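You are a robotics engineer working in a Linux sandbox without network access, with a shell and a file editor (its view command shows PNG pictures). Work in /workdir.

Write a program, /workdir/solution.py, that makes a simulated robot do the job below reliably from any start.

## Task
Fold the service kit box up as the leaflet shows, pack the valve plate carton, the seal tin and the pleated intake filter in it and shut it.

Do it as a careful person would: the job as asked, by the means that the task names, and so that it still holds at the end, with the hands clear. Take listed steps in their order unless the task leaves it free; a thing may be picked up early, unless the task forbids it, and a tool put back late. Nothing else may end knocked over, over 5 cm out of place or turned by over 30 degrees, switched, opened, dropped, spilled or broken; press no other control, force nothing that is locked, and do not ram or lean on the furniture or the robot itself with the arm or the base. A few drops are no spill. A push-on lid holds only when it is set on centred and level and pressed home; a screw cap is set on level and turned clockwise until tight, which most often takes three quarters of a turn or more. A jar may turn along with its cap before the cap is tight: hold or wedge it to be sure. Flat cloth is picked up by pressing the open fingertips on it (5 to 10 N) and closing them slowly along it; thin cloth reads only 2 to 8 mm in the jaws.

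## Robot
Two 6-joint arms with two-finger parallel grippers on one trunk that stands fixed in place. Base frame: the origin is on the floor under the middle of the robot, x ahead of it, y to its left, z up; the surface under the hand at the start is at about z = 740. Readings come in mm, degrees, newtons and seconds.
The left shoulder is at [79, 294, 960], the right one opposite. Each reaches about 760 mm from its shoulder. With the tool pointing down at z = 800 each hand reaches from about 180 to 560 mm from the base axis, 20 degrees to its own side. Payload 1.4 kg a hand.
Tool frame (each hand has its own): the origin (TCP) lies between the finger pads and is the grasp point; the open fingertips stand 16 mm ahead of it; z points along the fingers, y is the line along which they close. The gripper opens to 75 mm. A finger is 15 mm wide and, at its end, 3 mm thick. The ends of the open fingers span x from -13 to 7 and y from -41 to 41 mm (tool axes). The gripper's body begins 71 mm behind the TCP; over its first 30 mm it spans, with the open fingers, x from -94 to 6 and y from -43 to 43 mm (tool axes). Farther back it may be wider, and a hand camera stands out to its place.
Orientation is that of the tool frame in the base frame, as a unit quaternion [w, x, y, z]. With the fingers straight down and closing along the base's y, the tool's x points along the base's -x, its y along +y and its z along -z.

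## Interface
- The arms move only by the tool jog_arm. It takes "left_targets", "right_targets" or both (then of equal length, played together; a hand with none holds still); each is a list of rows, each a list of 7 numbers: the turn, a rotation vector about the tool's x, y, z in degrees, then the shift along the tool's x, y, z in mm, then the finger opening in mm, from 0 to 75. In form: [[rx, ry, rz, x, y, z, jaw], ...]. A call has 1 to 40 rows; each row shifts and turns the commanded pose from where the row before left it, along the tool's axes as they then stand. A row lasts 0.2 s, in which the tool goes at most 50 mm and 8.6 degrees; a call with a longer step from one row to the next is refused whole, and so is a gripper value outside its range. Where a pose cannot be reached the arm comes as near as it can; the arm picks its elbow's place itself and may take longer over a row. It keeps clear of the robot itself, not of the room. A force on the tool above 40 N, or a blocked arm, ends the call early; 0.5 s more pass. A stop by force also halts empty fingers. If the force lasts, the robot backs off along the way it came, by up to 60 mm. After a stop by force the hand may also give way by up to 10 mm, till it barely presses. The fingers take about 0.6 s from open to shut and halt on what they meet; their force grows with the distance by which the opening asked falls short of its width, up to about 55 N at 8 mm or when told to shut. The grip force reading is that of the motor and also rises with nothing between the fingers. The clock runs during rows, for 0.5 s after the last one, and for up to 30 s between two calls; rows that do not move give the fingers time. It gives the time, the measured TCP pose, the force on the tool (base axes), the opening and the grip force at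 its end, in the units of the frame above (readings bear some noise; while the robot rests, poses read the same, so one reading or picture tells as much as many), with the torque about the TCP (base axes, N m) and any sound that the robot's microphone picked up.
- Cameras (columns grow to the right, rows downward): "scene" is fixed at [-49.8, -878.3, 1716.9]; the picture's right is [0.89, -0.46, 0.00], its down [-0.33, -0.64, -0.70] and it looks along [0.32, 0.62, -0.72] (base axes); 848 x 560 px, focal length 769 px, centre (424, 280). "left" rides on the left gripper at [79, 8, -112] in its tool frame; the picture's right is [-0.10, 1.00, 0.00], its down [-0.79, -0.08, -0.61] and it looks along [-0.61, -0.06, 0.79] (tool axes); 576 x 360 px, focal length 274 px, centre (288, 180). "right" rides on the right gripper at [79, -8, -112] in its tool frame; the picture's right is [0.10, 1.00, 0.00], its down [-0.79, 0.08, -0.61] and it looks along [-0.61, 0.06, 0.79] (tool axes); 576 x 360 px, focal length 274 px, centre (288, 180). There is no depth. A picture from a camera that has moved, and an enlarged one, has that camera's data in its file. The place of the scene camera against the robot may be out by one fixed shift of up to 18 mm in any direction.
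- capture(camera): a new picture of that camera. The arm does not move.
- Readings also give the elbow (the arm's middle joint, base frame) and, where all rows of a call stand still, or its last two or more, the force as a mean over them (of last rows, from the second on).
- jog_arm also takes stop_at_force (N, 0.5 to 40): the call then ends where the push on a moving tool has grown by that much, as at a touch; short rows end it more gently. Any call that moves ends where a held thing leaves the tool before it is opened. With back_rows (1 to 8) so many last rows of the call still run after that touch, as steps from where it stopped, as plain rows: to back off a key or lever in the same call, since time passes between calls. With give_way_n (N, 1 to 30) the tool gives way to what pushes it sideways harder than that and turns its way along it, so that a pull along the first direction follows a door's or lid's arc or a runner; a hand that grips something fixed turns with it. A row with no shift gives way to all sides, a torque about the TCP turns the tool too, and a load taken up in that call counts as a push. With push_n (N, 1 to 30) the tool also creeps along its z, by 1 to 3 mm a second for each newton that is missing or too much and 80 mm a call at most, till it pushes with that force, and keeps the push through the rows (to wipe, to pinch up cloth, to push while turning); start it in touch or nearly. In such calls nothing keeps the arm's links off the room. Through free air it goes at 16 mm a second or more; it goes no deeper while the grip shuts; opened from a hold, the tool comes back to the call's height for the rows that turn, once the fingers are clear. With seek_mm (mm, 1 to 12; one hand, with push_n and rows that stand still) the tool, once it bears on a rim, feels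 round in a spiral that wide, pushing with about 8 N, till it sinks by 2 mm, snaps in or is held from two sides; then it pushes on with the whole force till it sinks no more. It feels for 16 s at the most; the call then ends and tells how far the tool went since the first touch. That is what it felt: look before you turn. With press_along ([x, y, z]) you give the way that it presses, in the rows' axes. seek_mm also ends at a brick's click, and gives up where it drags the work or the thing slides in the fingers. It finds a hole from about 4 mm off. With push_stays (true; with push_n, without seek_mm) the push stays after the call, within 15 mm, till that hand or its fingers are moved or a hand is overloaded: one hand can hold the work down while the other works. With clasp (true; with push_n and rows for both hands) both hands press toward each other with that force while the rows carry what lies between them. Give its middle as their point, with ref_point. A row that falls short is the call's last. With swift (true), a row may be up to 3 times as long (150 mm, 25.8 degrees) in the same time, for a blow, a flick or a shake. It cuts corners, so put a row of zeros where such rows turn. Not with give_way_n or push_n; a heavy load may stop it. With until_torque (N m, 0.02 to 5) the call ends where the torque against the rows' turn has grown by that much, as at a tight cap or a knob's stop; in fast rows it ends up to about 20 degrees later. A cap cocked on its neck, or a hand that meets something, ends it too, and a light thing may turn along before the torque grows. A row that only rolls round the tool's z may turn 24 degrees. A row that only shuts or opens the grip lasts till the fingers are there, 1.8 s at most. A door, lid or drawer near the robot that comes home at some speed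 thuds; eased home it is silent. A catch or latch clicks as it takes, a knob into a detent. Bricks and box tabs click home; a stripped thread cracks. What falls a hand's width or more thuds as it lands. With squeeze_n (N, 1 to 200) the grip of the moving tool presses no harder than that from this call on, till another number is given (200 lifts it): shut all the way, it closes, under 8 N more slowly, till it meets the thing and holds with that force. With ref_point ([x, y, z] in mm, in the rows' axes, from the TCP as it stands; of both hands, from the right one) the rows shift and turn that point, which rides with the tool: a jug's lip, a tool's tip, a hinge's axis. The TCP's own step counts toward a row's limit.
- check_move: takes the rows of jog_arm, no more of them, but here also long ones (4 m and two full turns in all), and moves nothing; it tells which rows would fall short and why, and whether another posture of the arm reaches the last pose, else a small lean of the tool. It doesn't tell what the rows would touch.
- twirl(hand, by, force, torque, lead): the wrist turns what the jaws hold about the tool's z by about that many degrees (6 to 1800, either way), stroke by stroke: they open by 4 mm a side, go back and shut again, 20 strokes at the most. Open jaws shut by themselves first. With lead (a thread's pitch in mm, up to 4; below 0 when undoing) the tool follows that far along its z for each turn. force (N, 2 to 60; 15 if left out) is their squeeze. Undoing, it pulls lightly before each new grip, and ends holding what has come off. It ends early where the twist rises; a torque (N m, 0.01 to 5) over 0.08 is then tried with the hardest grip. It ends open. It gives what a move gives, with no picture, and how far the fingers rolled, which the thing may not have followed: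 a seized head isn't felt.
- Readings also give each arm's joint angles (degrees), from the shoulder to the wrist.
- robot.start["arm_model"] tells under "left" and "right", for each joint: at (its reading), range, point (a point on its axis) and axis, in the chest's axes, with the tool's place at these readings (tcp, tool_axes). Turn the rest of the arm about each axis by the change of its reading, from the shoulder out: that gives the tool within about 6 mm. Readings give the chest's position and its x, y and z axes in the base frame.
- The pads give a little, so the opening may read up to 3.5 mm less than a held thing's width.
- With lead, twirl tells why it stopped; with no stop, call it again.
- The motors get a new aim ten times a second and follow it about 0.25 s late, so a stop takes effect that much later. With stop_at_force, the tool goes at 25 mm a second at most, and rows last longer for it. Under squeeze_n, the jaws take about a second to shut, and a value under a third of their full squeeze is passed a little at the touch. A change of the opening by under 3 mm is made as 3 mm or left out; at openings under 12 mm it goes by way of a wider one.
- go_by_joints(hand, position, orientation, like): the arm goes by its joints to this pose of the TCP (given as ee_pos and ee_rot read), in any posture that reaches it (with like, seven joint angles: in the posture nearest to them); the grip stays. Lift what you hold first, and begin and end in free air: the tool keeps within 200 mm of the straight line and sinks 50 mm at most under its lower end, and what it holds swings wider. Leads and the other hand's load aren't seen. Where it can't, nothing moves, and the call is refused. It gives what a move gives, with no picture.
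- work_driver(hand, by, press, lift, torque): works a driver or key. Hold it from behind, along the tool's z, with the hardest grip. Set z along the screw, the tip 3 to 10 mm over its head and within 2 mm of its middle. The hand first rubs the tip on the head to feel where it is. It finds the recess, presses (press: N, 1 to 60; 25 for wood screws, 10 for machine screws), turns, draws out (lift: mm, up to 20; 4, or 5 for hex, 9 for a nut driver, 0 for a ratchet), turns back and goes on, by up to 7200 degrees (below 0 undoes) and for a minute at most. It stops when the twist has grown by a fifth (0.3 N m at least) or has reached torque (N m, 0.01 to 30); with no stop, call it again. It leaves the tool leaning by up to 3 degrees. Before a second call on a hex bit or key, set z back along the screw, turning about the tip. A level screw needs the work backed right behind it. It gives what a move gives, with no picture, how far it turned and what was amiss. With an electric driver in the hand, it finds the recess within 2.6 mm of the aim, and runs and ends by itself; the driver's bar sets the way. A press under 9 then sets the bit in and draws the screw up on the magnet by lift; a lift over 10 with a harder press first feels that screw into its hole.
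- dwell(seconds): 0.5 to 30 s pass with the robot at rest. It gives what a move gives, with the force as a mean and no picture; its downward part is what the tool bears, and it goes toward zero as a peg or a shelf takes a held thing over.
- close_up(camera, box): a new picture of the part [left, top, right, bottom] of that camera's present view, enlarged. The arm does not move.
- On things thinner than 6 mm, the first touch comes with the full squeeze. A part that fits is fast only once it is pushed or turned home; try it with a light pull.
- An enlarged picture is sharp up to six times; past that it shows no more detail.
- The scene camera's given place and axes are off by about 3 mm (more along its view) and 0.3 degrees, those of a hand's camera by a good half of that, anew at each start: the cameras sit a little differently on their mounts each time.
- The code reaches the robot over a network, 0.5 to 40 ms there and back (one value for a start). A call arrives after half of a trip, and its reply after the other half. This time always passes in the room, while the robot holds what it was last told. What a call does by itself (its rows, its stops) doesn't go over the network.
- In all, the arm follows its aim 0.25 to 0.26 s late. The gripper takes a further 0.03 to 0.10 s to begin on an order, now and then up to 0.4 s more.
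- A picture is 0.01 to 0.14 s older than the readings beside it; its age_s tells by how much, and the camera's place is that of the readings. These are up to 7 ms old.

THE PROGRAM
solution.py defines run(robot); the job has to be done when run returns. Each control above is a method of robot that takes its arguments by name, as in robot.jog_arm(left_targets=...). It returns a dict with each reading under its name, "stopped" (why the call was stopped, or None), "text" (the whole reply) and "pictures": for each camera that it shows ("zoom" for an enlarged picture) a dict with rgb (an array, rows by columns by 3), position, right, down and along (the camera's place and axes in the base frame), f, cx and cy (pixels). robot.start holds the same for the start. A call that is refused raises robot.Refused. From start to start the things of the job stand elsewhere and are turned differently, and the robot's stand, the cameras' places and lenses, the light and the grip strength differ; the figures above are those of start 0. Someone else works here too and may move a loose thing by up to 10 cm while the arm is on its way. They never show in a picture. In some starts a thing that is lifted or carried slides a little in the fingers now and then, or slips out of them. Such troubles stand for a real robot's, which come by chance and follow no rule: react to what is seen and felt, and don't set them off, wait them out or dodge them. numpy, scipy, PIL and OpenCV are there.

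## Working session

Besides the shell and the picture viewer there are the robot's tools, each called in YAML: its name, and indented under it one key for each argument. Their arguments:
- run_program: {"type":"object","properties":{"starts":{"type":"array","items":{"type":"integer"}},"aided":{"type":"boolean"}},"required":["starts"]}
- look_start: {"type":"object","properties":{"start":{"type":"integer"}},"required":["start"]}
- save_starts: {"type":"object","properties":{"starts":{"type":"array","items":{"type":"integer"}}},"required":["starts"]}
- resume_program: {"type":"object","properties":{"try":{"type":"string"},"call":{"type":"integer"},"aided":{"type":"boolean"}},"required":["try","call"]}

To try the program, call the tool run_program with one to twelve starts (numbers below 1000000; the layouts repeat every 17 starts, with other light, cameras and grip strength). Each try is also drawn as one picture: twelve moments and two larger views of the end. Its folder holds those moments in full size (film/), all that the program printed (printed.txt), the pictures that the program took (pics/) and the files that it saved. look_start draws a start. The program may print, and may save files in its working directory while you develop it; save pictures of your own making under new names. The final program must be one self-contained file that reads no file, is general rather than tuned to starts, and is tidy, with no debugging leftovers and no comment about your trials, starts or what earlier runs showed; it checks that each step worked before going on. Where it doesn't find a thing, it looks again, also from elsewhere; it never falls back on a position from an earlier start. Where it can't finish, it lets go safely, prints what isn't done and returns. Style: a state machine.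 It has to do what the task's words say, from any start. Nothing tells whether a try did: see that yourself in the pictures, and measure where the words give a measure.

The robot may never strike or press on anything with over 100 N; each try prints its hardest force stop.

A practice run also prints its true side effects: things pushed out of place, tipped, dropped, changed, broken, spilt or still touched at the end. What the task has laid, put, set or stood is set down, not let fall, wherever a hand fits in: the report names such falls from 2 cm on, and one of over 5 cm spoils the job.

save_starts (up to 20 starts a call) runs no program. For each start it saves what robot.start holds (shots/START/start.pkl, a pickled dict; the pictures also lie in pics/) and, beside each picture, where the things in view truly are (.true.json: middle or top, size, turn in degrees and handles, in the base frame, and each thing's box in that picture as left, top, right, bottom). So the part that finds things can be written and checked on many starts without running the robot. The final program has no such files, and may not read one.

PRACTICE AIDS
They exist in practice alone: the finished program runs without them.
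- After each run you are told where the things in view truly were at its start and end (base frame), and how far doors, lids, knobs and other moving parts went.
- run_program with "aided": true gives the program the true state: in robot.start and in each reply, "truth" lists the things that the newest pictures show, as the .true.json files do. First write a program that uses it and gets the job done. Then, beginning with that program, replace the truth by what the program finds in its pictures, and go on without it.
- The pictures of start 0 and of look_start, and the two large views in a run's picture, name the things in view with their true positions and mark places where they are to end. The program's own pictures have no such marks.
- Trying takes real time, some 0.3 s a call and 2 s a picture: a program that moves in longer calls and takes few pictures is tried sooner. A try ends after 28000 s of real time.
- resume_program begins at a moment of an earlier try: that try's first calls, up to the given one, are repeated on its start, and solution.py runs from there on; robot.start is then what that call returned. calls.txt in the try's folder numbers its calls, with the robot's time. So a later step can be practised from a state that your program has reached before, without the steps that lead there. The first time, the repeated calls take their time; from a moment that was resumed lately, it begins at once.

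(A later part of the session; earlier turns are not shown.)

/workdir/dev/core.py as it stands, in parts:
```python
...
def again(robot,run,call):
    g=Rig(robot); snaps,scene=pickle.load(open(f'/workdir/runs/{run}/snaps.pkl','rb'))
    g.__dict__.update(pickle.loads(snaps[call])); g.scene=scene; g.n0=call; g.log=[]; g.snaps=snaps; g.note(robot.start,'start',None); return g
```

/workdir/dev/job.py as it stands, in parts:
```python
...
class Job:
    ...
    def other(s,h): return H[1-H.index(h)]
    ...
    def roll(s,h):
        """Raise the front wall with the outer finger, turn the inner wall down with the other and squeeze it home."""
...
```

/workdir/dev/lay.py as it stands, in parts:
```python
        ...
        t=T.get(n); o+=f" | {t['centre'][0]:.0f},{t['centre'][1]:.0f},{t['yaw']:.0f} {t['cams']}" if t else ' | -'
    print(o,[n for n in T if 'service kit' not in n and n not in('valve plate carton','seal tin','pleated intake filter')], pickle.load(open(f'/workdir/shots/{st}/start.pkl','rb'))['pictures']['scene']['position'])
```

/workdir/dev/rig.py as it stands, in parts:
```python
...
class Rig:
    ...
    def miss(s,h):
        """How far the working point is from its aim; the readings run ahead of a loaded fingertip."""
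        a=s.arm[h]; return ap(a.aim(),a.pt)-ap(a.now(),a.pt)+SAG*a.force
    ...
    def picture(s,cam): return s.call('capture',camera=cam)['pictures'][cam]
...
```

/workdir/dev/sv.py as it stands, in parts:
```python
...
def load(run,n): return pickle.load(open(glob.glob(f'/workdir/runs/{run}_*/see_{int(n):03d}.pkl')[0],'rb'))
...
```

```bash
mkdir -p /workdir/src && cd /workdir/src && cat > p1.py <<'EOF'
"""Fold the service kit box, pack the carton, the tin and the filter in it and shut it.

Lengths are in mm, angles in degrees and forces in N. The box's frame lies on the table under the
middle of its bottom, with +y toward the lid and -y toward the front wall.
"""
import copy
import math
import re

import cv2
import numpy as np
from scipy.spatial.transform import Rotation

HANDS = ('left', 'right')
TABLE = 740.0
TIP = np.array([0, 0, 16.0])  # the fingertips' middle in the tool frame


class Trouble(Exception):
    """A step did not go as planned."""


def require(ok, why):
    if not ok:
        raise Trouble(why)


# ---------------------------------------------------------------- geometry

def sin(angle):
    return math.sin(math.radians(angle))


def cos(angle):
    return math.cos(math.radians(angle))


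def slope(rise, run):
    return math.degrees(math.atan2(rise, run))


def wrap(angle):
    return (angle + 180) % 360 - 180


def norm(v):
    return float(np.linalg.norm(v))


def unit(v):
    return np.asarray(v, float) / norm(v)


def turn(rotvec):
    return Rotation.from_rotvec(np.radians(rotvec)).as_matrix()


def turn_between(a, b):
    """The rotation vector from pose a to pose b, in a's axes."""
    return np.degrees(Rotation.from_matrix(a[:3, :3].T @ b[:3, :3]).as_rotvec())


def pose(rotation, position):
    result = np.eye(4)
    result[:3, :3], result[:3, 3] = rotation, position
    return result


def pose_from_axes(axes, position):
    return pose(Rotation.from_matrix(np.column_stack(axes)).as_matrix(), position)


def on_table(x, y, yaw):
    return pose(turn([0, 0, yaw]), [x, y, TABLE])


def about(point, rotvec):
    rotation = turn(rotvec)
    return pose(rotation, point - rotation @ np.asarray(point, float))


def inverse(frame):
    return pose(frame[:3, :3].T, -frame[:3, :3].T @ frame[:3, 3])


def apply(frame, points):
    return np.asarray(points, float) @ frame[:3, :3].T + frame[:3, 3]


def shifted(frame, shift):
    return pose(frame[:3, :3], frame[:3, 3] + shift)


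def blend(a, b, t):
    return pose(a[:3, :3] @ turn(t * turn_between(a, b)), a[:3, 3] + t * (b[:3, 3] - a[:3, 3]))


def at_height(outline, z):
    return np.c_[outline, np.full(len(outline), z)]


class Chain:
    """One arm's kinematics, by its six moving joints."""

    MOVING = [0, 1, 3, 4, 5, 6]

    def __init__(self, start, hand):
        model, chest = start['arm_model'][hand], np.array(start['chest position'])
        self.zero = np.array(model['at'])[self.MOVING]
        self.points = np.array(model['point'])[self.MOVING] + chest
        self.axes = np.array([unit(model['axis'][i]) for i in self.MOVING])
        self.low, self.high = np.array(model['range'])[self.MOVING].T
        self.tool = pose_from_axes(model['tool_axes'], model['tcp'] + chest)

    def links(self, joints):
        """The tool's pose and its Jacobian (shift, then turn, per radian)."""
        turns = turn(self.axes * (joints - self.zero)[:, None])
        link, points, axes = np.eye(4), [], []
        for point, axis, rotation in zip(self.points, self.axes, turns):
            points.append(apply(link, point))
            axes.append(link[:3, :3] @ axis)
            link = link @ pose(rotation, point - rotation @ point)
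        tool = link @ self.tool
        return tool, np.c_[np.cross(axes, tool[:3, 3] - points), axes].T

    def forward(self, joints):
        return self.links(joints)[0]

    def solve(self, goal, joints, offset=0):
        """The joints, from these on, that come nearest to the goal, and by how much they miss."""
        for _ in range(40):
            tool, jacobian = self.links(joints + offset)
            swing = tool[:3, :3] @ np.radians(turn_between(tool, goal))
            error = np.r_[goal[:3, 3] - tool[:3, 3], 200 * swing]
            if norm(error) < 0.05:
                break
            jacobian[3:] *= 200
            normal = jacobian.T @ jacobian + 100 * np.eye(6)
            step = np.degrees(np.linalg.solve(normal, jacobian.T @ error))
            joints = np.clip(joints + step * min(1, 20 / abs(step).max()), self.low, self.high)
        return joints, norm(error)


# ---------------------------------------------------------------- the blank and the items

def both_halves(right):
    return right + mirrored(right)


def mirrored(outline):
    return [(-x, y) for x, y in outline[::-1]]


CARD = 3.0
SIDE = [(86.5, -68.2), (135, -68.2), (135, 68.2), (86.5, 68.2)]
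FRONT_EAR = [(90, -68.2), (90, -127), (123.3, -127), (133.2, -107.2), (133.2, -68.2)]
BACK_EAR = [(90, 68.2), (133.2, 68.2), (133.2, 105), (123.3, 124.8), (90, 124.8)]
WING = [(82, 127), (91, 128.7), (98.5, 134), (106.5, 143), (114.5, 155), (122.3, 171),
        (122.3, 232.3), (82, 248)]
INNER = [(30, -172), (32, -175), (63, -175), (65, -172), (81, -172), (84.3, -126.6)]

# name: the panel that it hangs on, a point on its crease, the crease's axis, its flat outline
PANELS = {
    'base': (None, (0, 0), (1, 0), both_halves([(86.5, -71.6), (86.5, 71.6)])),
    'front': ('base', (0, -71.6), (-1, 0), both_halves([(87.8, -119.6), (87.8, -71.6)])),
    'top': ('front', (0, -119.6), (-1, 0), both_halves([(84.5, -126.6), (84.5, -119.6)])),
    'inner': ('top', (0, -126.6), (-1, 0), both_halves(INNER)),
    'back': ('base', (0, 71.6), (1, 0), both_halves([(87, 71.6), (87, 120.5)])),
    'lid': ('back', (0, 119.7), (1, 0), both_halves([(83, 119.7), (83, 254.5)])),
    'flap': ('lid', (0, 252.4), (1, 0), both_halves([(78, 252.4), (65.6, 294.2)])),
    'side+': ('base', (86.5, 0), (0, -1), SIDE),
    'side-': ('base', (-86.5, 0), (0, 1), mirrored(SIDE)),
    'front ear+': ('side+', (111, -68.2), (-1, 0), FRONT_EAR),
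    'front ear-': ('side-', (-111, -68.2), (-1, 0), mirrored(FRONT_EAR)),
    'back ear+': ('side+', (111, 68.2), (1, 0), BACK_EAR),
    'back ear-': ('side-', (-111, 68.2), (1, 0), mirrored(BACK_EAR)),
    'wing+': ('lid', (82, 186), (0, -1), WING),
    'wing-': ('lid', (-82, 186), (0, 1), mirrored(WING)),
}
CREASES = list(PANELS)[1:]


def disc(radius):
    return [(radius * cos(a), radius * sin(a)) for a in range(0, 360, 15)]


# name: outline from above, height, width between the fingers
ITEMS = {
    'carton': ([(46, 29), (-46, 29), (-46, -29), (46, -29)], 18, 58),
    'tin': (disc(26.5), 20, 53),
    'filter': (disc(23), 22, 46),
}


def panel_frames(angles):
    """Where each panel's flat outline goes in the box's frame at these crease angles."""
    frames = {'base': np.eye(4)}
    for name in CREASES:
        parent, point, axis, _ = PANELS[name]
        bend = np.array([*axis, 0.0]) * angles.get(name, 0)
        frames[name] = frames[parent] @ about([*point, CARD / 2], bend)
    return frames


def carried_by(name):
    """A panel and all that hang on it."""
    return [name] + [m for child in CREASES if PANELS[child][0] == name for m in carried_by(child)]


def along_outline(outline):
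    """Points 4 mm apart along an outline, and its direction at each."""
    corners, points, directions = at_height(outline, 0), [], []
    for a, b in zip(corners, np.roll(corners, -1, 0)):
        count = int(norm(b - a) / 4)
        points += [a + (b - a) * (i + 0.5) / count for i in range(count)]
        directions += [unit(b - a)] * count
    return np.array(points), np.array(directions)


EDGES = {name: along_outline(panel[3]) for name, panel in PANELS.items()}
MOVES_WITH = np.array([[name in carried_by(crease) for crease in CREASES] for name in PANELS])
EOF
cat > p2.py <<'EOF'


# ---------------------------------------------------------------- pictures

def ramp(value, zero, one):
    return np.clip((value - zero) / (one - zero), 0, 1)


def sample(image, pixels):
    grid = np.asarray(pixels, 'f4').reshape(len(pixels), -1, 2)
    return cv2.remap(image, grid[..., 0], grid[..., 1], cv2.INTER_LINEAR).reshape(pixels.shape[:-1])


class Picture:
    """A hand camera's picture, taken with open jaws and sorted by colour."""

    # the open gripper as the left camera sees it
    GRIPPER = np.array([(214, 151), (97, 270), (155, 359), (449, 359), (507, 278), (468, 226),
                        (360, 139), (358, 160), (373, 268), (300, 274), (290, 305), (224, 310),
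                        (222, 175)])

    def __init__(self, hand, data):
        self.hand, self.focal = hand, data['f']
        self.centre = np.array([data['cx'], data['cy']]) - 0.5
        self.read = pose_from_axes([data[k] for k in ('right', 'down', 'along')], data['position'])
        self.camera = self.read
        self.shape = data['rgb'].shape[:2]
        gripper = self.GRIPPER if hand == 'left' else self.GRIPPER * [-1, 1] + [575, 0]
        hidden = cv2.fillPoly(np.zeros(self.shape, 'u1'), [gripper.astype('i4')], 1)
        self.open = (1 - cv2.dilate(hidden, np.ones((15, 15)))).astype('f4')

        rgb = cv2.GaussianBlur(data['rgb'].astype('f4'), (0, 0), 0.8)
        grey = rgb[320:350, 220:360].mean((0, 1))  # the gripper's body gives the white balance
        r, g, b = (rgb * (grey.mean() / grey).astype('f4')).transpose(2, 0, 1)
        total = r + g + b + 15
        self.green = g - r
        self.mat = ramp((g - r) / total, 0.02, 0.09) * ramp((g - b) / total, -0.01, 0.02)
        self.card = ramp((r - g) / total, 0.02, 0.045) * ramp((r - b) / total, 0.06, 0.1)
        dark = ramp(total / (3 * grey.mean() + 15), 1.7, 1.4) * ramp(abs(g - r) / total, 0.05, 0.03)
        self.cues = {'carton': ramp((b - r) / total, 0.18, 0.26) * ramp((b - g) / total, 0.04, 0.1),
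                     'tin': ramp((r - g) / total, 0.17, 0.24) * ramp((g - b) / total, 0.08, 0.04),
                     'filter': dark * self.open}

    def project(self, points):
        """Pixels of points in the camera's frame."""
        return points[..., :2] / np.maximum(points[..., 2:], 5) * self.focal + self.centre

    def on_plane(self, pixel, z):
        ray = self.camera[:3, :3] @ [*((pixel - self.centre) / self.focal), 1]
        return (self.camera[:3, 3] + ray * (z - self.camera[2, 3]) / min(ray[2], -1e-3))[:2]

    def from_above(self, image, grid):
        """An image's values at the grid's points on the table."""
        return sample(image, self.project(apply(inverse(self.camera), grid)))

    def paint(self, mask, points, hull=False):
        """Fill a polygon that is given in the camera's frame, as far as it is before the lens."""
        if points[:, 2].min() < 20:
            kept = []
            for a, b in zip(points, np.roll(points, -1, 0)):
                if a[2] >= 20:
                    kept.append(a)
                if (a[2] >= 20) != (b[2] >= 20):
                    kept.append(a + (b - a) * (20 - a[2]) / (b[2] - a[2]))
            points = np.array(kept)
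        if len(points):
            pixels = np.round(self.project(points) * 16).astype('i4')
            cv2.fillPoly(mask, [cv2.convexHull(pixels) if hull else pixels], 255, shift=4)
        return mask

    def silhouette(self, view, angles, names=PANELS):
        """The mask of these panels; view takes the box's frame to the camera's."""
        frames, mask = panel_frames(angles), np.zeros(self.shape, 'u1')
        for name in names:
            for z in (0, CARD / 2, CARD):
                self.paint(mask, apply(view @ frames[name], at_height(PANELS[name][3], z)))
        return mask

    def outline(self, view, angles):
        """Points on the box's silhouette: their panels, places on them, pixels and normals."""
        frames, mask, found = panel_frames(angles), self.silhouette(view, angles), []
        for index, (name, (points, directions)) in enumerate(EDGES.items()):
            frame = view @ frames[name]
            low, high, ahead = (self.project(apply(frame, points + step))
                                for step in (0, [0, 0, CARD], directions))
            across = (ahead - low)[:, ::-1] * [1, -1]
            across /= np.linalg.norm(across, axis=1, keepdims=True) + 1e-9
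            for normals in (across, -across):
                upper = ((high - low) * normals).sum(1, keepdims=True) > 0
                pixels = np.where(upper, high, low)
                inside, near, far = (sample(mask, pixels + k * normals) for k in (-1.5, 2, 4))
                keep = (inside > 128) & (near < 60) & (far < 60) & (apply(frame, points)[:, 2] > 20)
                keep &= ((pixels > 4) & (pixels < np.array(self.shape[::-1]) - 5)).all(1)
                places = points + upper * [0, 0, CARD]
                found.append((np.full(keep.sum(), index), places[keep], pixels[keep], normals[keep]))
        return [np.concatenate(column) for column in zip(*found)]

    def edges_near(self, pixels, normals, reach):
        """How far along each normal the card gives way to the mat, and where it does at all."""
        steps = np.arange(-reach - 7, reach + 5.0)
        line = pixels[:, None] + steps[:, None] * normals[:, None]
        mat, card = (np.c_[np.zeros(len(line)), np.cumsum(sample(image, line), 1)]
                     for image in (self.mat, self.card))
        i = np.arange(7, len(steps) - 3)
        score = (mat[:, i + 4] - 2 * mat[:, i] + mat[:, i - 4]) / 4
        score *= ramp(card[:, i] - card[:, i - 7], 0, 2.5)
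        best = (score - 0.25 * abs(steps[i] - 0.5) / reach).argmax(1)
        fine = steps[i][best, None] - 0.5 + np.arange(-3, 3.1, 0.5)
        green = sample(self.green, pixels[:, None] + fine[..., None] * normals[:, None])
        weight = np.maximum(np.diff(green, axis=1), 0) ** 2 + 1e-9
        offsets = (weight * (fine[:, 1:] - 0.25)).sum(1) / weight.sum(1)
        return offsets, score[np.arange(len(line)), best] > 0.5

    def agreement(self, view, angles):
        """For each panel, how many outline points the picture bears out and how many it refutes."""
        panels, _, pixels, normals = self.outline(view, angles)
        right = wrong = np.zeros(0, bool)
        if len(panels):
            offsets, found = self.edges_near(pixels, normals, 4)
            right = found & (abs(offsets) < 2)
            wrong = ~right & ((sample(self.mat, pixels - 3 * normals) > 0.6)
                              | (sample(self.card, pixels + 3 * normals) > 0.6))
        return [np.bincount(panels[which], minlength=len(PANELS)) for which in (right, wrong)]

    def best_angle(self, view, angles, name, limits):
        """The crease's angle, near the expected one, that covers most card and least mat."""
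        own = carried_by(name)
        others = self.silhouette(view, angles, [n for n in PANELS if n not in own])
        gain = (self.card - self.mat) * (cv2.dilate(others, np.ones((5, 5))) == 0)
        tried = np.arange(limits[0], limits[1] + 1, 3.0)
        scores = np.array([gain[self.silhouette(view, {**angles, name: a}, own) > 0].sum()
                           for a in tried])
        fitting = tried[scores > scores.max() - max(40, 0.04 * abs(scores.max()))]
        return fitting[abs(fitting - angles[name]).argmin()]

    def box_guesses(self, around, angles, shift, swing):
        """The best few places (x, y, yaw) for the box within shift and swing of a place."""
        cell, half = 5, 68
        steps = np.arange(-half - shift // cell, half + shift // cell + 1) * cell
        grid = np.dstack([*np.meshgrid(around[0] + steps, around[1] + steps),
                          np.full((len(steps),) * 2, TABLE)])
        evidence = self.from_above(self.card - self.mat, grid)
        eye, frames, guesses = self.camera[:3, 3], panel_frames(angles), []
        for yaw in around[2] + np.arange(-swing, swing + 1, 4):
            shadow = np.zeros((2 * half + 1,) * 2, 'f4')
            for name, panel in PANELS.items():
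                points = apply(on_table(*around[:2], yaw) @ frames[name], at_height(panel[3], 1))
                stretch = (eye[2] - TABLE) / np.maximum(eye[2] - points[:, 2:], 30)
                cast = (eye + (points - eye) * stretch)[:, :2] - around[:2]
                cv2.fillPoly(shadow, [np.round(cast / cell + half).astype('i4')], 1)
            _, score, _, best = cv2.minMaxLoc(cv2.matchTemplate(evidence, shadow, cv2.TM_CCORR))
            guesses.append((score, *(around[:2] + steps[half + np.array(best)]), yaw))
        chosen = []
        for _, *place in sorted(guesses, reverse=True):
            if len(chosen) < 4 and all(abs(wrap(place[2] - other[2])) > 12 for other in chosen):
                chosen.append(np.array(place))
        return chosen

    def item_mask(self, name, place, grow=0):
        """An item's silhouette at (x, y, yaw). The tin's wall mirrors the mat: its top alone."""
        outline, height, _ = ITEMS[name]
        outline = np.array(outline) * (1 + grow / norm(outline[0]))
        levels = (height,) if name == 'tin' else (0, height)
        points = np.vstack([at_height(outline, z) for z in levels])
        points = apply(inverse(self.camera) @ on_table(*place), points)
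        return self.paint(np.zeros(self.shape, 'u1'), points, hull=True) > 0

    def blobs(self, name):
        """Where on the table there are patches of an item's colour of about the right size."""
        cue = cv2.morphologyEx((self.cues[name] > 0.5).astype('u1'), cv2.MORPH_CLOSE, np.ones((5, 5)))
        _, _, stats, middles = cv2.connectedComponentsWithStats(cue)
        for area, middle in zip(stats[1:, cv2.CC_STAT_AREA], middles[1:]):
            spot = self.on_plane(middle, TABLE + ITEMS[name][1])
            if area > 20 and 130 < spot[0] < 720 and abs(spot[1]) < 660:
                if 0.1 < area / (self.item_mask(name, [*spot, 0]).sum() + 1) < 1.8:
                    yield spot

    def find_item(self, name):
        """The item's place (x, y, yaw) on the mat and its size in pixels, or None."""
        thing = (1 - 2 * self.mat) * self.open
        if name != 'filter':
            thing -= 2 * self.card * (1 - self.cues[name]) * self.open

        def score(place):
            return thing[self.item_mask(name, place)].sum()

        best = None
        for spot in self.blobs(name):
            yaws = range(0, 180, 15) if name == 'carton' else [0]
            place = max((np.array([*spot, yaw]) for yaw in yaws), key=score)
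            moves = np.vstack([np.zeros(3), np.eye(3), -np.eye(3)])
            for step in (8, 8, 8, 4, 4, 4, 2, 2, 2, 1, 1, 1):
                place = max(place + step * moves, key=score)
            inside = self.item_mask(name, place)
            ring = self.item_mask(name, place, 12) & ~self.item_mask(name, place, 4)
            seen = self.open[inside].sum()
            depth = norm(self.camera[:3, 3] - [*place[:2], TABLE])
            whole = cv2.contourArea(np.array(ITEMS[name][0], 'f4')) * (self.focal / depth) ** 2
            alone = ((self.mat + self.card) * self.open)[ring].sum() / (self.open[ring].sum() + 1)
            fits = thing[inside].sum() > 0.6 * seen and alone > 0.65
            if fits and seen > 0.6 * max(whole, inside.sum()) and (not best or seen > best[1]):
                best = place, seen
        return best


class Belief:
    """A Kalman filter over the box's place, its crease angles and the joints' reading errors.

    The state has 12 numbers for each arm (fixed errors, then those that change with the posture),
    the box's x, y and yaw, and the angles.
    """

    FIXED = np.array([1.5, 2.5, 3, 3.5, 2, 4])
    CHANGING = np.array([0.25, 0.3, 0.4, 0.6, 0.3, 0.6])
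    PLACE, ANGLES = slice(24, 27), slice(27, None)

    def __init__(self, arms):
        self.arms, self.found, self.calibrated = arms, False, set()
        spread = np.r_[self.FIXED, self.CHANGING, self.FIXED, self.CHANGING, 300, 300, 90,
                       np.full(len(CREASES), 0.3)]
        self.state, self.covariance = np.zeros(len(spread)), np.diag(spread ** 2)
        self.state[self.PLACE] = 400, 0, 0

    @property
    def place(self):
        return self.state[self.PLACE].copy()

    @property
    def box(self):
        return on_table(*self.place)

    @property
    def angles(self):
        return dict(zip(CREASES, self.state[self.ANGLES]))

    def expect(self, angles, spread):
        """Replace what is known of these creases' angles."""
        for name, angle in angles.items():
            i = self.ANGLES.start + CREASES.index(name)
            self.covariance[i] = self.covariance[:, i] = 0
            self.state[i], self.covariance[i, i] = angle, spread ** 2

    def disturb(self, shift, swing, place=None):
        """The box may have moved by about this much, from where it was or from a new place."""
        self.covariance[self.PLACE, self.PLACE] += np.diag([shift, shift, swing]) ** 2
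        if place is not None:
            self.state[self.PLACE] = *place[:2], self.place[2] + wrap(place[2] - self.place[2])

    def errors(self, hand, state):
        return state[12 * HANDS.index(hand):][:12].reshape(2, 6).sum(0)

    def camera(self, picture, state):
        arm = self.arms[picture.hand]
        return arm.chain.forward(picture.joints + self.errors(picture.hand, state)) @ arm.mount

    def view(self, picture, state):
        view = inverse(self.camera(picture, state)) @ on_table(*state[self.PLACE])
        return view, dict(zip(CREASES, state[self.ANGLES]))

    def advance(self, picture):
        """Let what may have changed since the last picture grow less certain."""
        arm = self.arms[picture.hand]
        picture.joints = arm.chain.solve(picture.read @ inverse(arm.mount), arm.joints)[0]
        moved, arm.last_seen = picture.joints - arm.last_seen, picture.joints
        kept = np.exp(-abs(moved) / 25 - norm(moved) / 60)
        i = np.arange(6) + 6 + 12 * HANDS.index(picture.hand)
        self.state[i] *= kept
        self.covariance[i] *= kept[:, None]
        self.covariance[:, i] *= kept
        self.covariance[i, i] += (1 - kept ** 2) * self.CHANGING ** 2
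        creep = np.where(self.state[self.ANGLES] > 5, 1.5, 0.4)
        self.covariance[self.ANGLES, self.ANGLES] += np.diag(creep ** 2)
        self.disturb(1, 0.3)

    def residuals(self, picture, state, panels, places, targets, normals):
        """How far the outline points are from their edges, and how that goes with the state."""
        view, angles = self.view(picture, state)
        frames = np.array([view @ frame for frame in panel_frames(angles).values()])
        points = np.einsum('nij,nj->ni', frames[panels, :3], at_height(places, 1))
        pull = np.c_[normals, -(normals * points[:, :2]).sum(1) / points[:, 2]]
        pull *= picture.focal / points[:, 2:]
        jacobian = np.zeros((len(points), len(state)))
        first, back = 12 * HANDS.index(picture.hand), inverse(view)
        for i in [*range(first, first + 6), 24, 25, 26]:
            nudged = self.view(picture, state + 0.01 * np.eye(len(state))[i])[0] @ back
            jacobian[:, i] = ((apply(nudged, points) - points) * pull).sum(1) / 0.01
        jacobian[:, first + 6:first + 12] = jacobian[:, first:first + 6]
        for i, name in enumerate(CREASES):
            _, point, axis, _ = PANELS[name]
            lever = points - apply(frames[i + 1], [*point, CARD / 2])
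            motion = np.cross(frames[i + 1, :3, :2] @ np.radians(axis), lever)
            jacobian[:, self.ANGLES.start + i] = (motion * pull).sum(1) * MOVES_WITH[panels, i]
        return ((picture.project(points) - targets) * normals).sum(1), jacobian

    def fit(self, picture, state, reaches):
        """Draw the model's outline onto the picture's edges, from this state on."""
        prior = information = np.linalg.inv(self.covariance)
        for reach in (*reaches, 6, 4, 3):
            panels, places, pixels, normals = picture.outline(*self.view(picture, state))
            if len(panels) < 10:
                break
            offsets, found = picture.edges_near(pixels, normals, reach)
            edges = [a[found] for a in (panels, places, pixels + offsets[:, None] * normals, normals)]
            scale = max(0.6, reach / 5)
            for _ in range(3):
                misses, jacobian = self.residuals(picture, state, *edges)
                weighted = jacobian.T / (1 + (misses / scale) ** 2) / (3 * scale) ** 2
                information = weighted @ jacobian + prior
                pull = weighted @ misses + prior @ (state - self.state)
                state = state - np.linalg.solve(information, pull)
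        right, wrong = picture.agreement(*self.view(picture, state))
        return Fit(state, np.linalg.inv(information), right, wrong)

    def refit(self, picture, fit, name, limits):
        """Search one crease's angle between limits and fit again."""
        view, angles = self.view(picture, fit.state)
        self.expect({name: picture.best_angle(view, angles, name, limits)}, 6)
        state = fit.state.copy()
        state[self.ANGLES.start + CREASES.index(name)] = self.angles[name]
        return self.fit(picture, state, (10,))

    def update(self, picture, doubts=None):
        """Take in a picture; doubts give the limits of angles that may be far from the expected.

        Returns whether the box was recognised.
        """
        self.advance(picture)
        picture.camera = self.camera(picture, self.state)
        before, best = (self.state.copy(), self.covariance.copy()), None
        for start in self.starting_points(picture):
            fit = self.fit(picture, *start)
            for name, limits in (doubts or {}).items():
                fit = self.refit(picture, fit, name, limits)
            self.state[self.ANGLES] = before[0][self.ANGLES]
            if not best or fit.merit > best.merit + 10:
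                best = fit
            if best.sure and self.found:
                break
        if not best.sure or not self.found and best.right.sum() < 80:
            self.state, self.covariance = before
            return False
        self.state, self.covariance, self.found = best.state, best.covariance, True
        self.calibrated.add(picture.hand)
        self.arms[picture.hand].errors = self.errors(picture.hand, self.state)
        picture.camera = self.camera(picture, self.state)
        return True

    def starting_points(self, picture):
        """States to fit from: the expected one, then those with the box where a search finds it."""
        if self.found:
            yield self.state.copy(), (10,)
            yield self.state.copy(), (30, 18, 10)
        window = (140, 32) if self.found else (300, 180)
        guesses = picture.box_guesses(self.place, self.angles, *window)
        if picture.hand in self.calibrated:
            self.disturb(60, 20)
        for guess in guesses:
            state = self.state.copy()
            state[self.PLACE] = guess
            yield state, (30, 18, 10)


class Fit:
    """A state fitted to a picture, with the outline points for and against it by panel."""

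    def __init__(self, state, covariance, right, wrong):
        self.state, self.covariance, self.right, self.wrong = state, covariance, right, wrong
        self.merit = right.sum() - 2 * wrong.sum()
        self.sure = right.sum() >= 25 and wrong.sum() < 0.15 * right.sum()
EOF
cat > /workdir/dev/vt.py <<'EOF'
# offline vision test on survey pickles / start pictures
import sys,pickle,glob,time,json
exec(''.join(open(f'/workdir/src/p{i}.py').read() for i in (1,2)))
np.set_printoptions(precision=1,suppress=True,linewidth=170)
class A:
    def __init__(s,start,h):
        s.chain=Chain(start,h); w,x,y,z=start[h+'_ee_rot']; T=pose(Rotation.from_quat([x,y,z,w]).as_matrix(),start[h+'_ee_pos'])
        s.joints=s.last_seen=s.chain.solve(T,s.chain.zero)[0]; s.mount=inverse(T)@Picture(h,start['pictures'][h]).read; s.errors=np.zeros(6)
NAMES={'carton':'valve plate carton','tin':'seal tin','filter':'pleated intake filter'}
def test(tag,start,pics,truth):
    arms={h:A(start,h) for h in HANDS}; b=Belief(arms); t=truth['service kit box']; print('==',tag)
    for h,d in pics:
        t0=time.time(); p=Picture(h,d); ok=b.update(p); r,w=p.agreement(*b.view(p,b.state)); t1=time.time()
        o=f'{h[0]} {int(ok)} {r.sum()}/{w.sum()} box err {np.r_[b.place[:2]-t["centre"][:2],wrap(b.place[2]-t["yaw"])]} {t1-t0:.1f}s'
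        for n in ITEMS:
            f=p.find_item(n)
            if f and NAMES[n] in truth: tt=truth[NAMES[n]]; o+=f' {n} {(f[0][:2]-tt["centre"][:2]).round()}'+(f'{(f[0][2]-tt["yaw"]+90)%180-90:.0f}' if n=='carton' else '')
        print(o,f'{time.time()-t1:.1f}s')
if __name__=='__main__':
  if sys.argv[1]=='s':
    for f in sorted(glob.glob('/workdir/runs/074*/survey.pkl')): test(f,*pickle.load(open(f,'rb')))
  else:
    for st in range(17):
        s=pickle.load(open(f'/workdir/shots/{st}/start.pkl','rb')); T={t['name']:t for t in json.load(open(f'/workdir/shots/{st}/pics/000_scene.true.json'))['things']}
        test(st,s,[(h,s['pictures'][h]) for h in HANDS[::-1]],T)
EOF
cd /workdir; python dev/vt.py s; python dev/vt.py a | paste - - - | cut -c1-230
```

```text
== /workdir/runs/074_start10/survey.pkl
l 1 145/0 box err [ 2.8  1.6 -0.6] 0.4s tin [ 4. -2.] 0.0s
r 1 179/0 box err [0.3 4.  0.7] 0.1s 0.0s
l 1 122/0 box err [ 2.7  2.7 -0.3] 0.0s tin [2. 1.] filter [3. 1.] 0.0s
r 1 200/0 box err [ 1.3  2.8 -0.5] 0.0s carton [3. 1.]9 tin [ 1. -1.] filter [ 0. -1.] 0.0s
l 1 35/0 box err [0.7 1.9 0.2] 0.0s filter [-2.  1.] 0.0s
r 1 86/0 box err [-0.3  3.1 -0.7] 0.0s filter [3. 2.] 0.0s
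l 1 102/0 box err [-1.1  1.4 -0.6] 0.0s tin [0. 0.] filter [ 1. -1.] 0.0s
l 1 53/0 box err [-1.3  1.6 -0.4] 0.0s filter [-1.  1.] 0.0s
r 1 64/0 box err [-5.6  1.1 -0.9] 0.0s carton [-10.  -1.]0 0.0s
== /workdir/runs/074_start11/survey.pkl
l 1 215/0 box err [ 3.1 -2.4 -2.2] 0.4s tin [18. -8.] 0.0s
r 1 215/0 box err [ 6.6 -0.5 -1.2] 0.0s filter [  68. -619.] 0.0s
l 1 198/0 box err [ 6.6 -1.3 -1. ] 0.0s tin [12. -2.] filter [12.  3.] 0.0s
r 1 281/0 box err [ 5.8 -2.6 -0.9] 0.0s carton [-0. -1.]-1 filter [11.  3.] 0.0s
l 1 138/0 box err [ 5.3 -2.5 -0.2] 0.0s tin [ 6. -3.] 0.0s
r 1 186/0 box err [ 4.5 -2.2 -0.5] 0.0s 0.0s
l 1 97/0 box err [ 3.9 -2.3 -0.3] 0.0s tin [ 7. -2.] 0.0s
l 1 132/0 box err [ 3.5 -2.6 -0.2] 0.0s tin [ 3. -3.] filter [ 5. -1.] 0.0s
r 1 28/0 box err [ 3.5 -2.4 -0.1] 0.0s carton [ 3. -1.]0 0.0s
== /workdir/runs/074_start3/survey.pkl
l 1 288/0 box err [-8.9 -0.  -2.5] 0.4s carton [-22.  -5.]0 filter [3. 1.] 0.0s
r 1 264/0 box err [-7.5 -0.2 -1.7] 0.0s filter [-2. -2.] 0.0s
l 1 244/0 box err [-7.5 -0.1 -1.9] 0.0s carton [-22.   2.]0 tin [-4. -2.] 0.0s
r 1 287/0 box err [-7.6 -1.5 -1.3] 0.0s carton [-10.  -4.]-1 0.0s
l 1 142/0 box err [-8.4 -1.2 -0.9] 0.0s carton [-17.   4.]-1 tin [-8. -3.] filter [-9. -2.] 0.0s
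r 1 164/0 box err [-8.5 -1.2 -1.1] 0.0s carton [-11.  -4.]0 0.0s
l 1 84/0 box err [-7.5 -2.7 -1.3] 0.0s tin [-5. -3.] filter [-5. -2.] 0.0s
l 1 65/0 box err [-7.6 -3.  -1.3] 0.0s filter [-4. -3.] 0.0s
r 1 41/0 box err [-6.5 -2.3 -1. ] 0.0s carton [-9. -4.]0 0.0s
== /workdir/runs/074_start4/survey.pkl
l 1 144/0 box err [5.2 1.1 1. ] 0.4s filter [-146. -155.] 0.1s
r 1 232/0 box err [12.6  5.6  1.9] 0.0s carton [26.  8.]14 filter [0. 2.] 0.0s
l 1 248/0 box err [6.8 8.2 1.9] 0.0s 0.0s
r 1 258/0 box err [6.9 8.9 1.9] 0.0s carton [19.  5.]2 0.0s
l 1 292/0 box err [6.8 9.7 1.7] 0.0s tin [-2.  7.] filter [-1. 11.] 0.0s
r 1 253/0 box err [5.8 8.2 1.4] 0.0s 0.0s
l 1 79/0 box err [5.1 8.7 1.5] 0.0s tin [-2.  7.] filter [-119.   -6.] 0.0s
l 1 70/0 box err [4.8 8.9 1.6] 0.0s filter [-2. 10.] 0.0s
r 1 39/0 box err [ 5.4 11.3  1.8] 0.0s carton [18.  7.]2 0.0s
== 0	r 1 196/0 box err [ 3.9 -1.4 -3.1] 0.4s carton [-18.  -7.]-2 filter [ 13. -10.] 0.0s	l 1 147/0 box err [ 0.1  0.2 -1.8] 0.0s filter [ 7. -1.] 0.0s
== 1	r 1 177/0 box err [-8.4 -5.2  0.3] 0.4s carton [-7. -6.]0 filter [-11.  -7.] 0.0s	l 1 232/0 box err [ 7.6 -3.7 -5.3] 0.0s carton [-26. -11.]-3 tin [30. -3.] filter [-239. -284.] 0.0s
== 2	r 1 279/0 box err [ 1.1 -2.7 -2.7] 0.4s carton [-16.  -3.]-2 filter [-174. -131.] 0.1s	l 1 141/0 box err [-2.2  0.7 -1.5] 0.0s filter [ 6. -2.] 0.0s
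== 3	r 1 264/0 box err [-11.5   0.8  -0.3] 0.4s filter [-14.  -2.] 0.0s	l 1 288/0 box err [-7.5 -0.2 -1.7] 0.0s carton [-14.  -2.]2 filter [-0. -0.] 0.0s
== 4	r 1 232/0 box err [17.5  0.3  0.6] 0.4s carton [20.  2.]17 filter [11. -4.] 0.0s	l 1 144/0 box err [12.6  5.6  1.9] 0.0s filter [-141. -158.] 0.0s
== 5	r 1 238/0 box err [-10.5  -5.2   0.8] 0.4s 0.0s	l 1 190/0 box err [ 4.2 -7.7 -3.7] 0.0s tin [19. -9.] filter [ 26. -13.] 0.0s
== 6	r 1 204/0 box err [-17.3   8.8   6.3] 0.4s carton [25. 12.]5 filter [-173. -367.] 0.0s	l 1 211/0 box err [-1.1  6.8  1.6] 0.1s tin [-10.   5.] 0.0s
== 7	r 1 224/0 box err [10.4 -0.4 -2.3] 0.4s carton [19. -2.]80 tin [17. -0.] filter [-255. -339.] 0.0s	l 1 187/0 box err [ 9.9  1.7 -1.9] 0.0s 0.0s
== 8	r 1 264/0 box err [-3.7 -4.  -0.3] 0.4s carton [-7. -7.]0 tin [-4. -6.] 0.1s	l 1 187/0 box err [-4.7  1.3  0.8] 0.0s tin [-10.  -2.] filter [-6. -0.] 0.0s
== 9	r 1 183/0 box err [ 2.3 -1.   1.6] 0.4s carton [14. -1.]1 filter [-4. -1.] 0.0s	l 1 174/0 box err [ 7.8  2.4 -0.4] 0.0s filter [10.  3.] 0.0s
== 10	r 1 179/0 box err [-20.    2.1   6.8] 0.4s carton [29. -8.]23 0.0s	l 1 144/0 box err [-0.9  4.7  1. ] 0.0s tin [-8.  4.] 0.0s
== 11	r 1 215/0 box err [0.6 2.8 1.6] 0.4s filter [  77. -619.] 0.0s	l 1 215/0 box err [ 6.6 -0.3 -1.2] 0.0s tin [14. -4.] 0.0s
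== 12	r 1 266/0 box err [20.2 -8.5 -5.3] 0.4s carton [-22. -15.]11 filter [ 41. -14.] 0.0s	l 1 184/0 box err [ 1.1  0.4 -0.5] 0.0s tin [ 1. -1.] filter [ 2. -2.] 0.0s
== 13	r 1 148/0 box err [ 1.9 -6.   2.5] 0.4s carton [13. 10.]16 filter [   6. -270.] 0.0s	l 1 178/0 box err [ 2.7 -4.1  2.1] 0.0s carton [3. 5.]86 filter [-11.  -1.] 0.0s
== 14	r 1 286/0 box err [-9.   7.7  1.2] 0.4s carton [4. 9.]-1 0.0s	l 1 271/0 box err [ 0.4  3.5 -2.2] 0.0s filter [9. 1.] 0.0s
== 15	r 1 258/0 box err [-12.6 -11.9  -2.6] 0.4s carton [-36.  -7.]-24 filter [  2. -19.] 0.0s	l 1 179/0 box err [ -9.6 -12.8  -2.8] 0.0s tin [7. 1.] filter [-216. -404.] 0.0s
== 16	r 1 281/0 box err [6.6 2.8 0.6] 0.4s carton [8. 1.]0 0.0s	l 1 256/0 box err [7.7 1.7 0.2] 0.0s filter [ 8. -1.] 0.0s
```

```bash
cd /workdir; ls; ls src dev bak | head -100; wc -l src/*.py dev/*.py
```

```text
bak
dev
mont.py
pics
runs
shots
solution.py
src
start0
v
bak:
job_054.py
job_055.py
job_060.py
job_061.py
job_070.py
job_073.py

dev:
__pycache__
card.py
core.py
dbg.py
dry.py
jl.py
job.py
lay.py
lg.py
lib.py
off.py
rig.py
sv.py
t1.py
t2.py
t3.py
t4.py
t5.py
vt.py

src:
p1.py
p2.py
  221 src/p1.py
  369 src/p2.py
  118 dev/card.py
  151 dev/core.py
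   67 dev/dbg.py
   42 dev/dry.py
    8 dev/jl.py
  194 dev/job.py
    9 dev/lay.py
    9 dev/lg.py
  107 dev/lib.py
   29 dev/off.py
  145 dev/rig.py
   15 dev/sv.py
    8 dev/t1.py
   14 dev/t2.py
   15 dev/t3.py
   18 dev/t4.py
   21 dev/t5.py
   25 dev/vt.py
 1585 total
```

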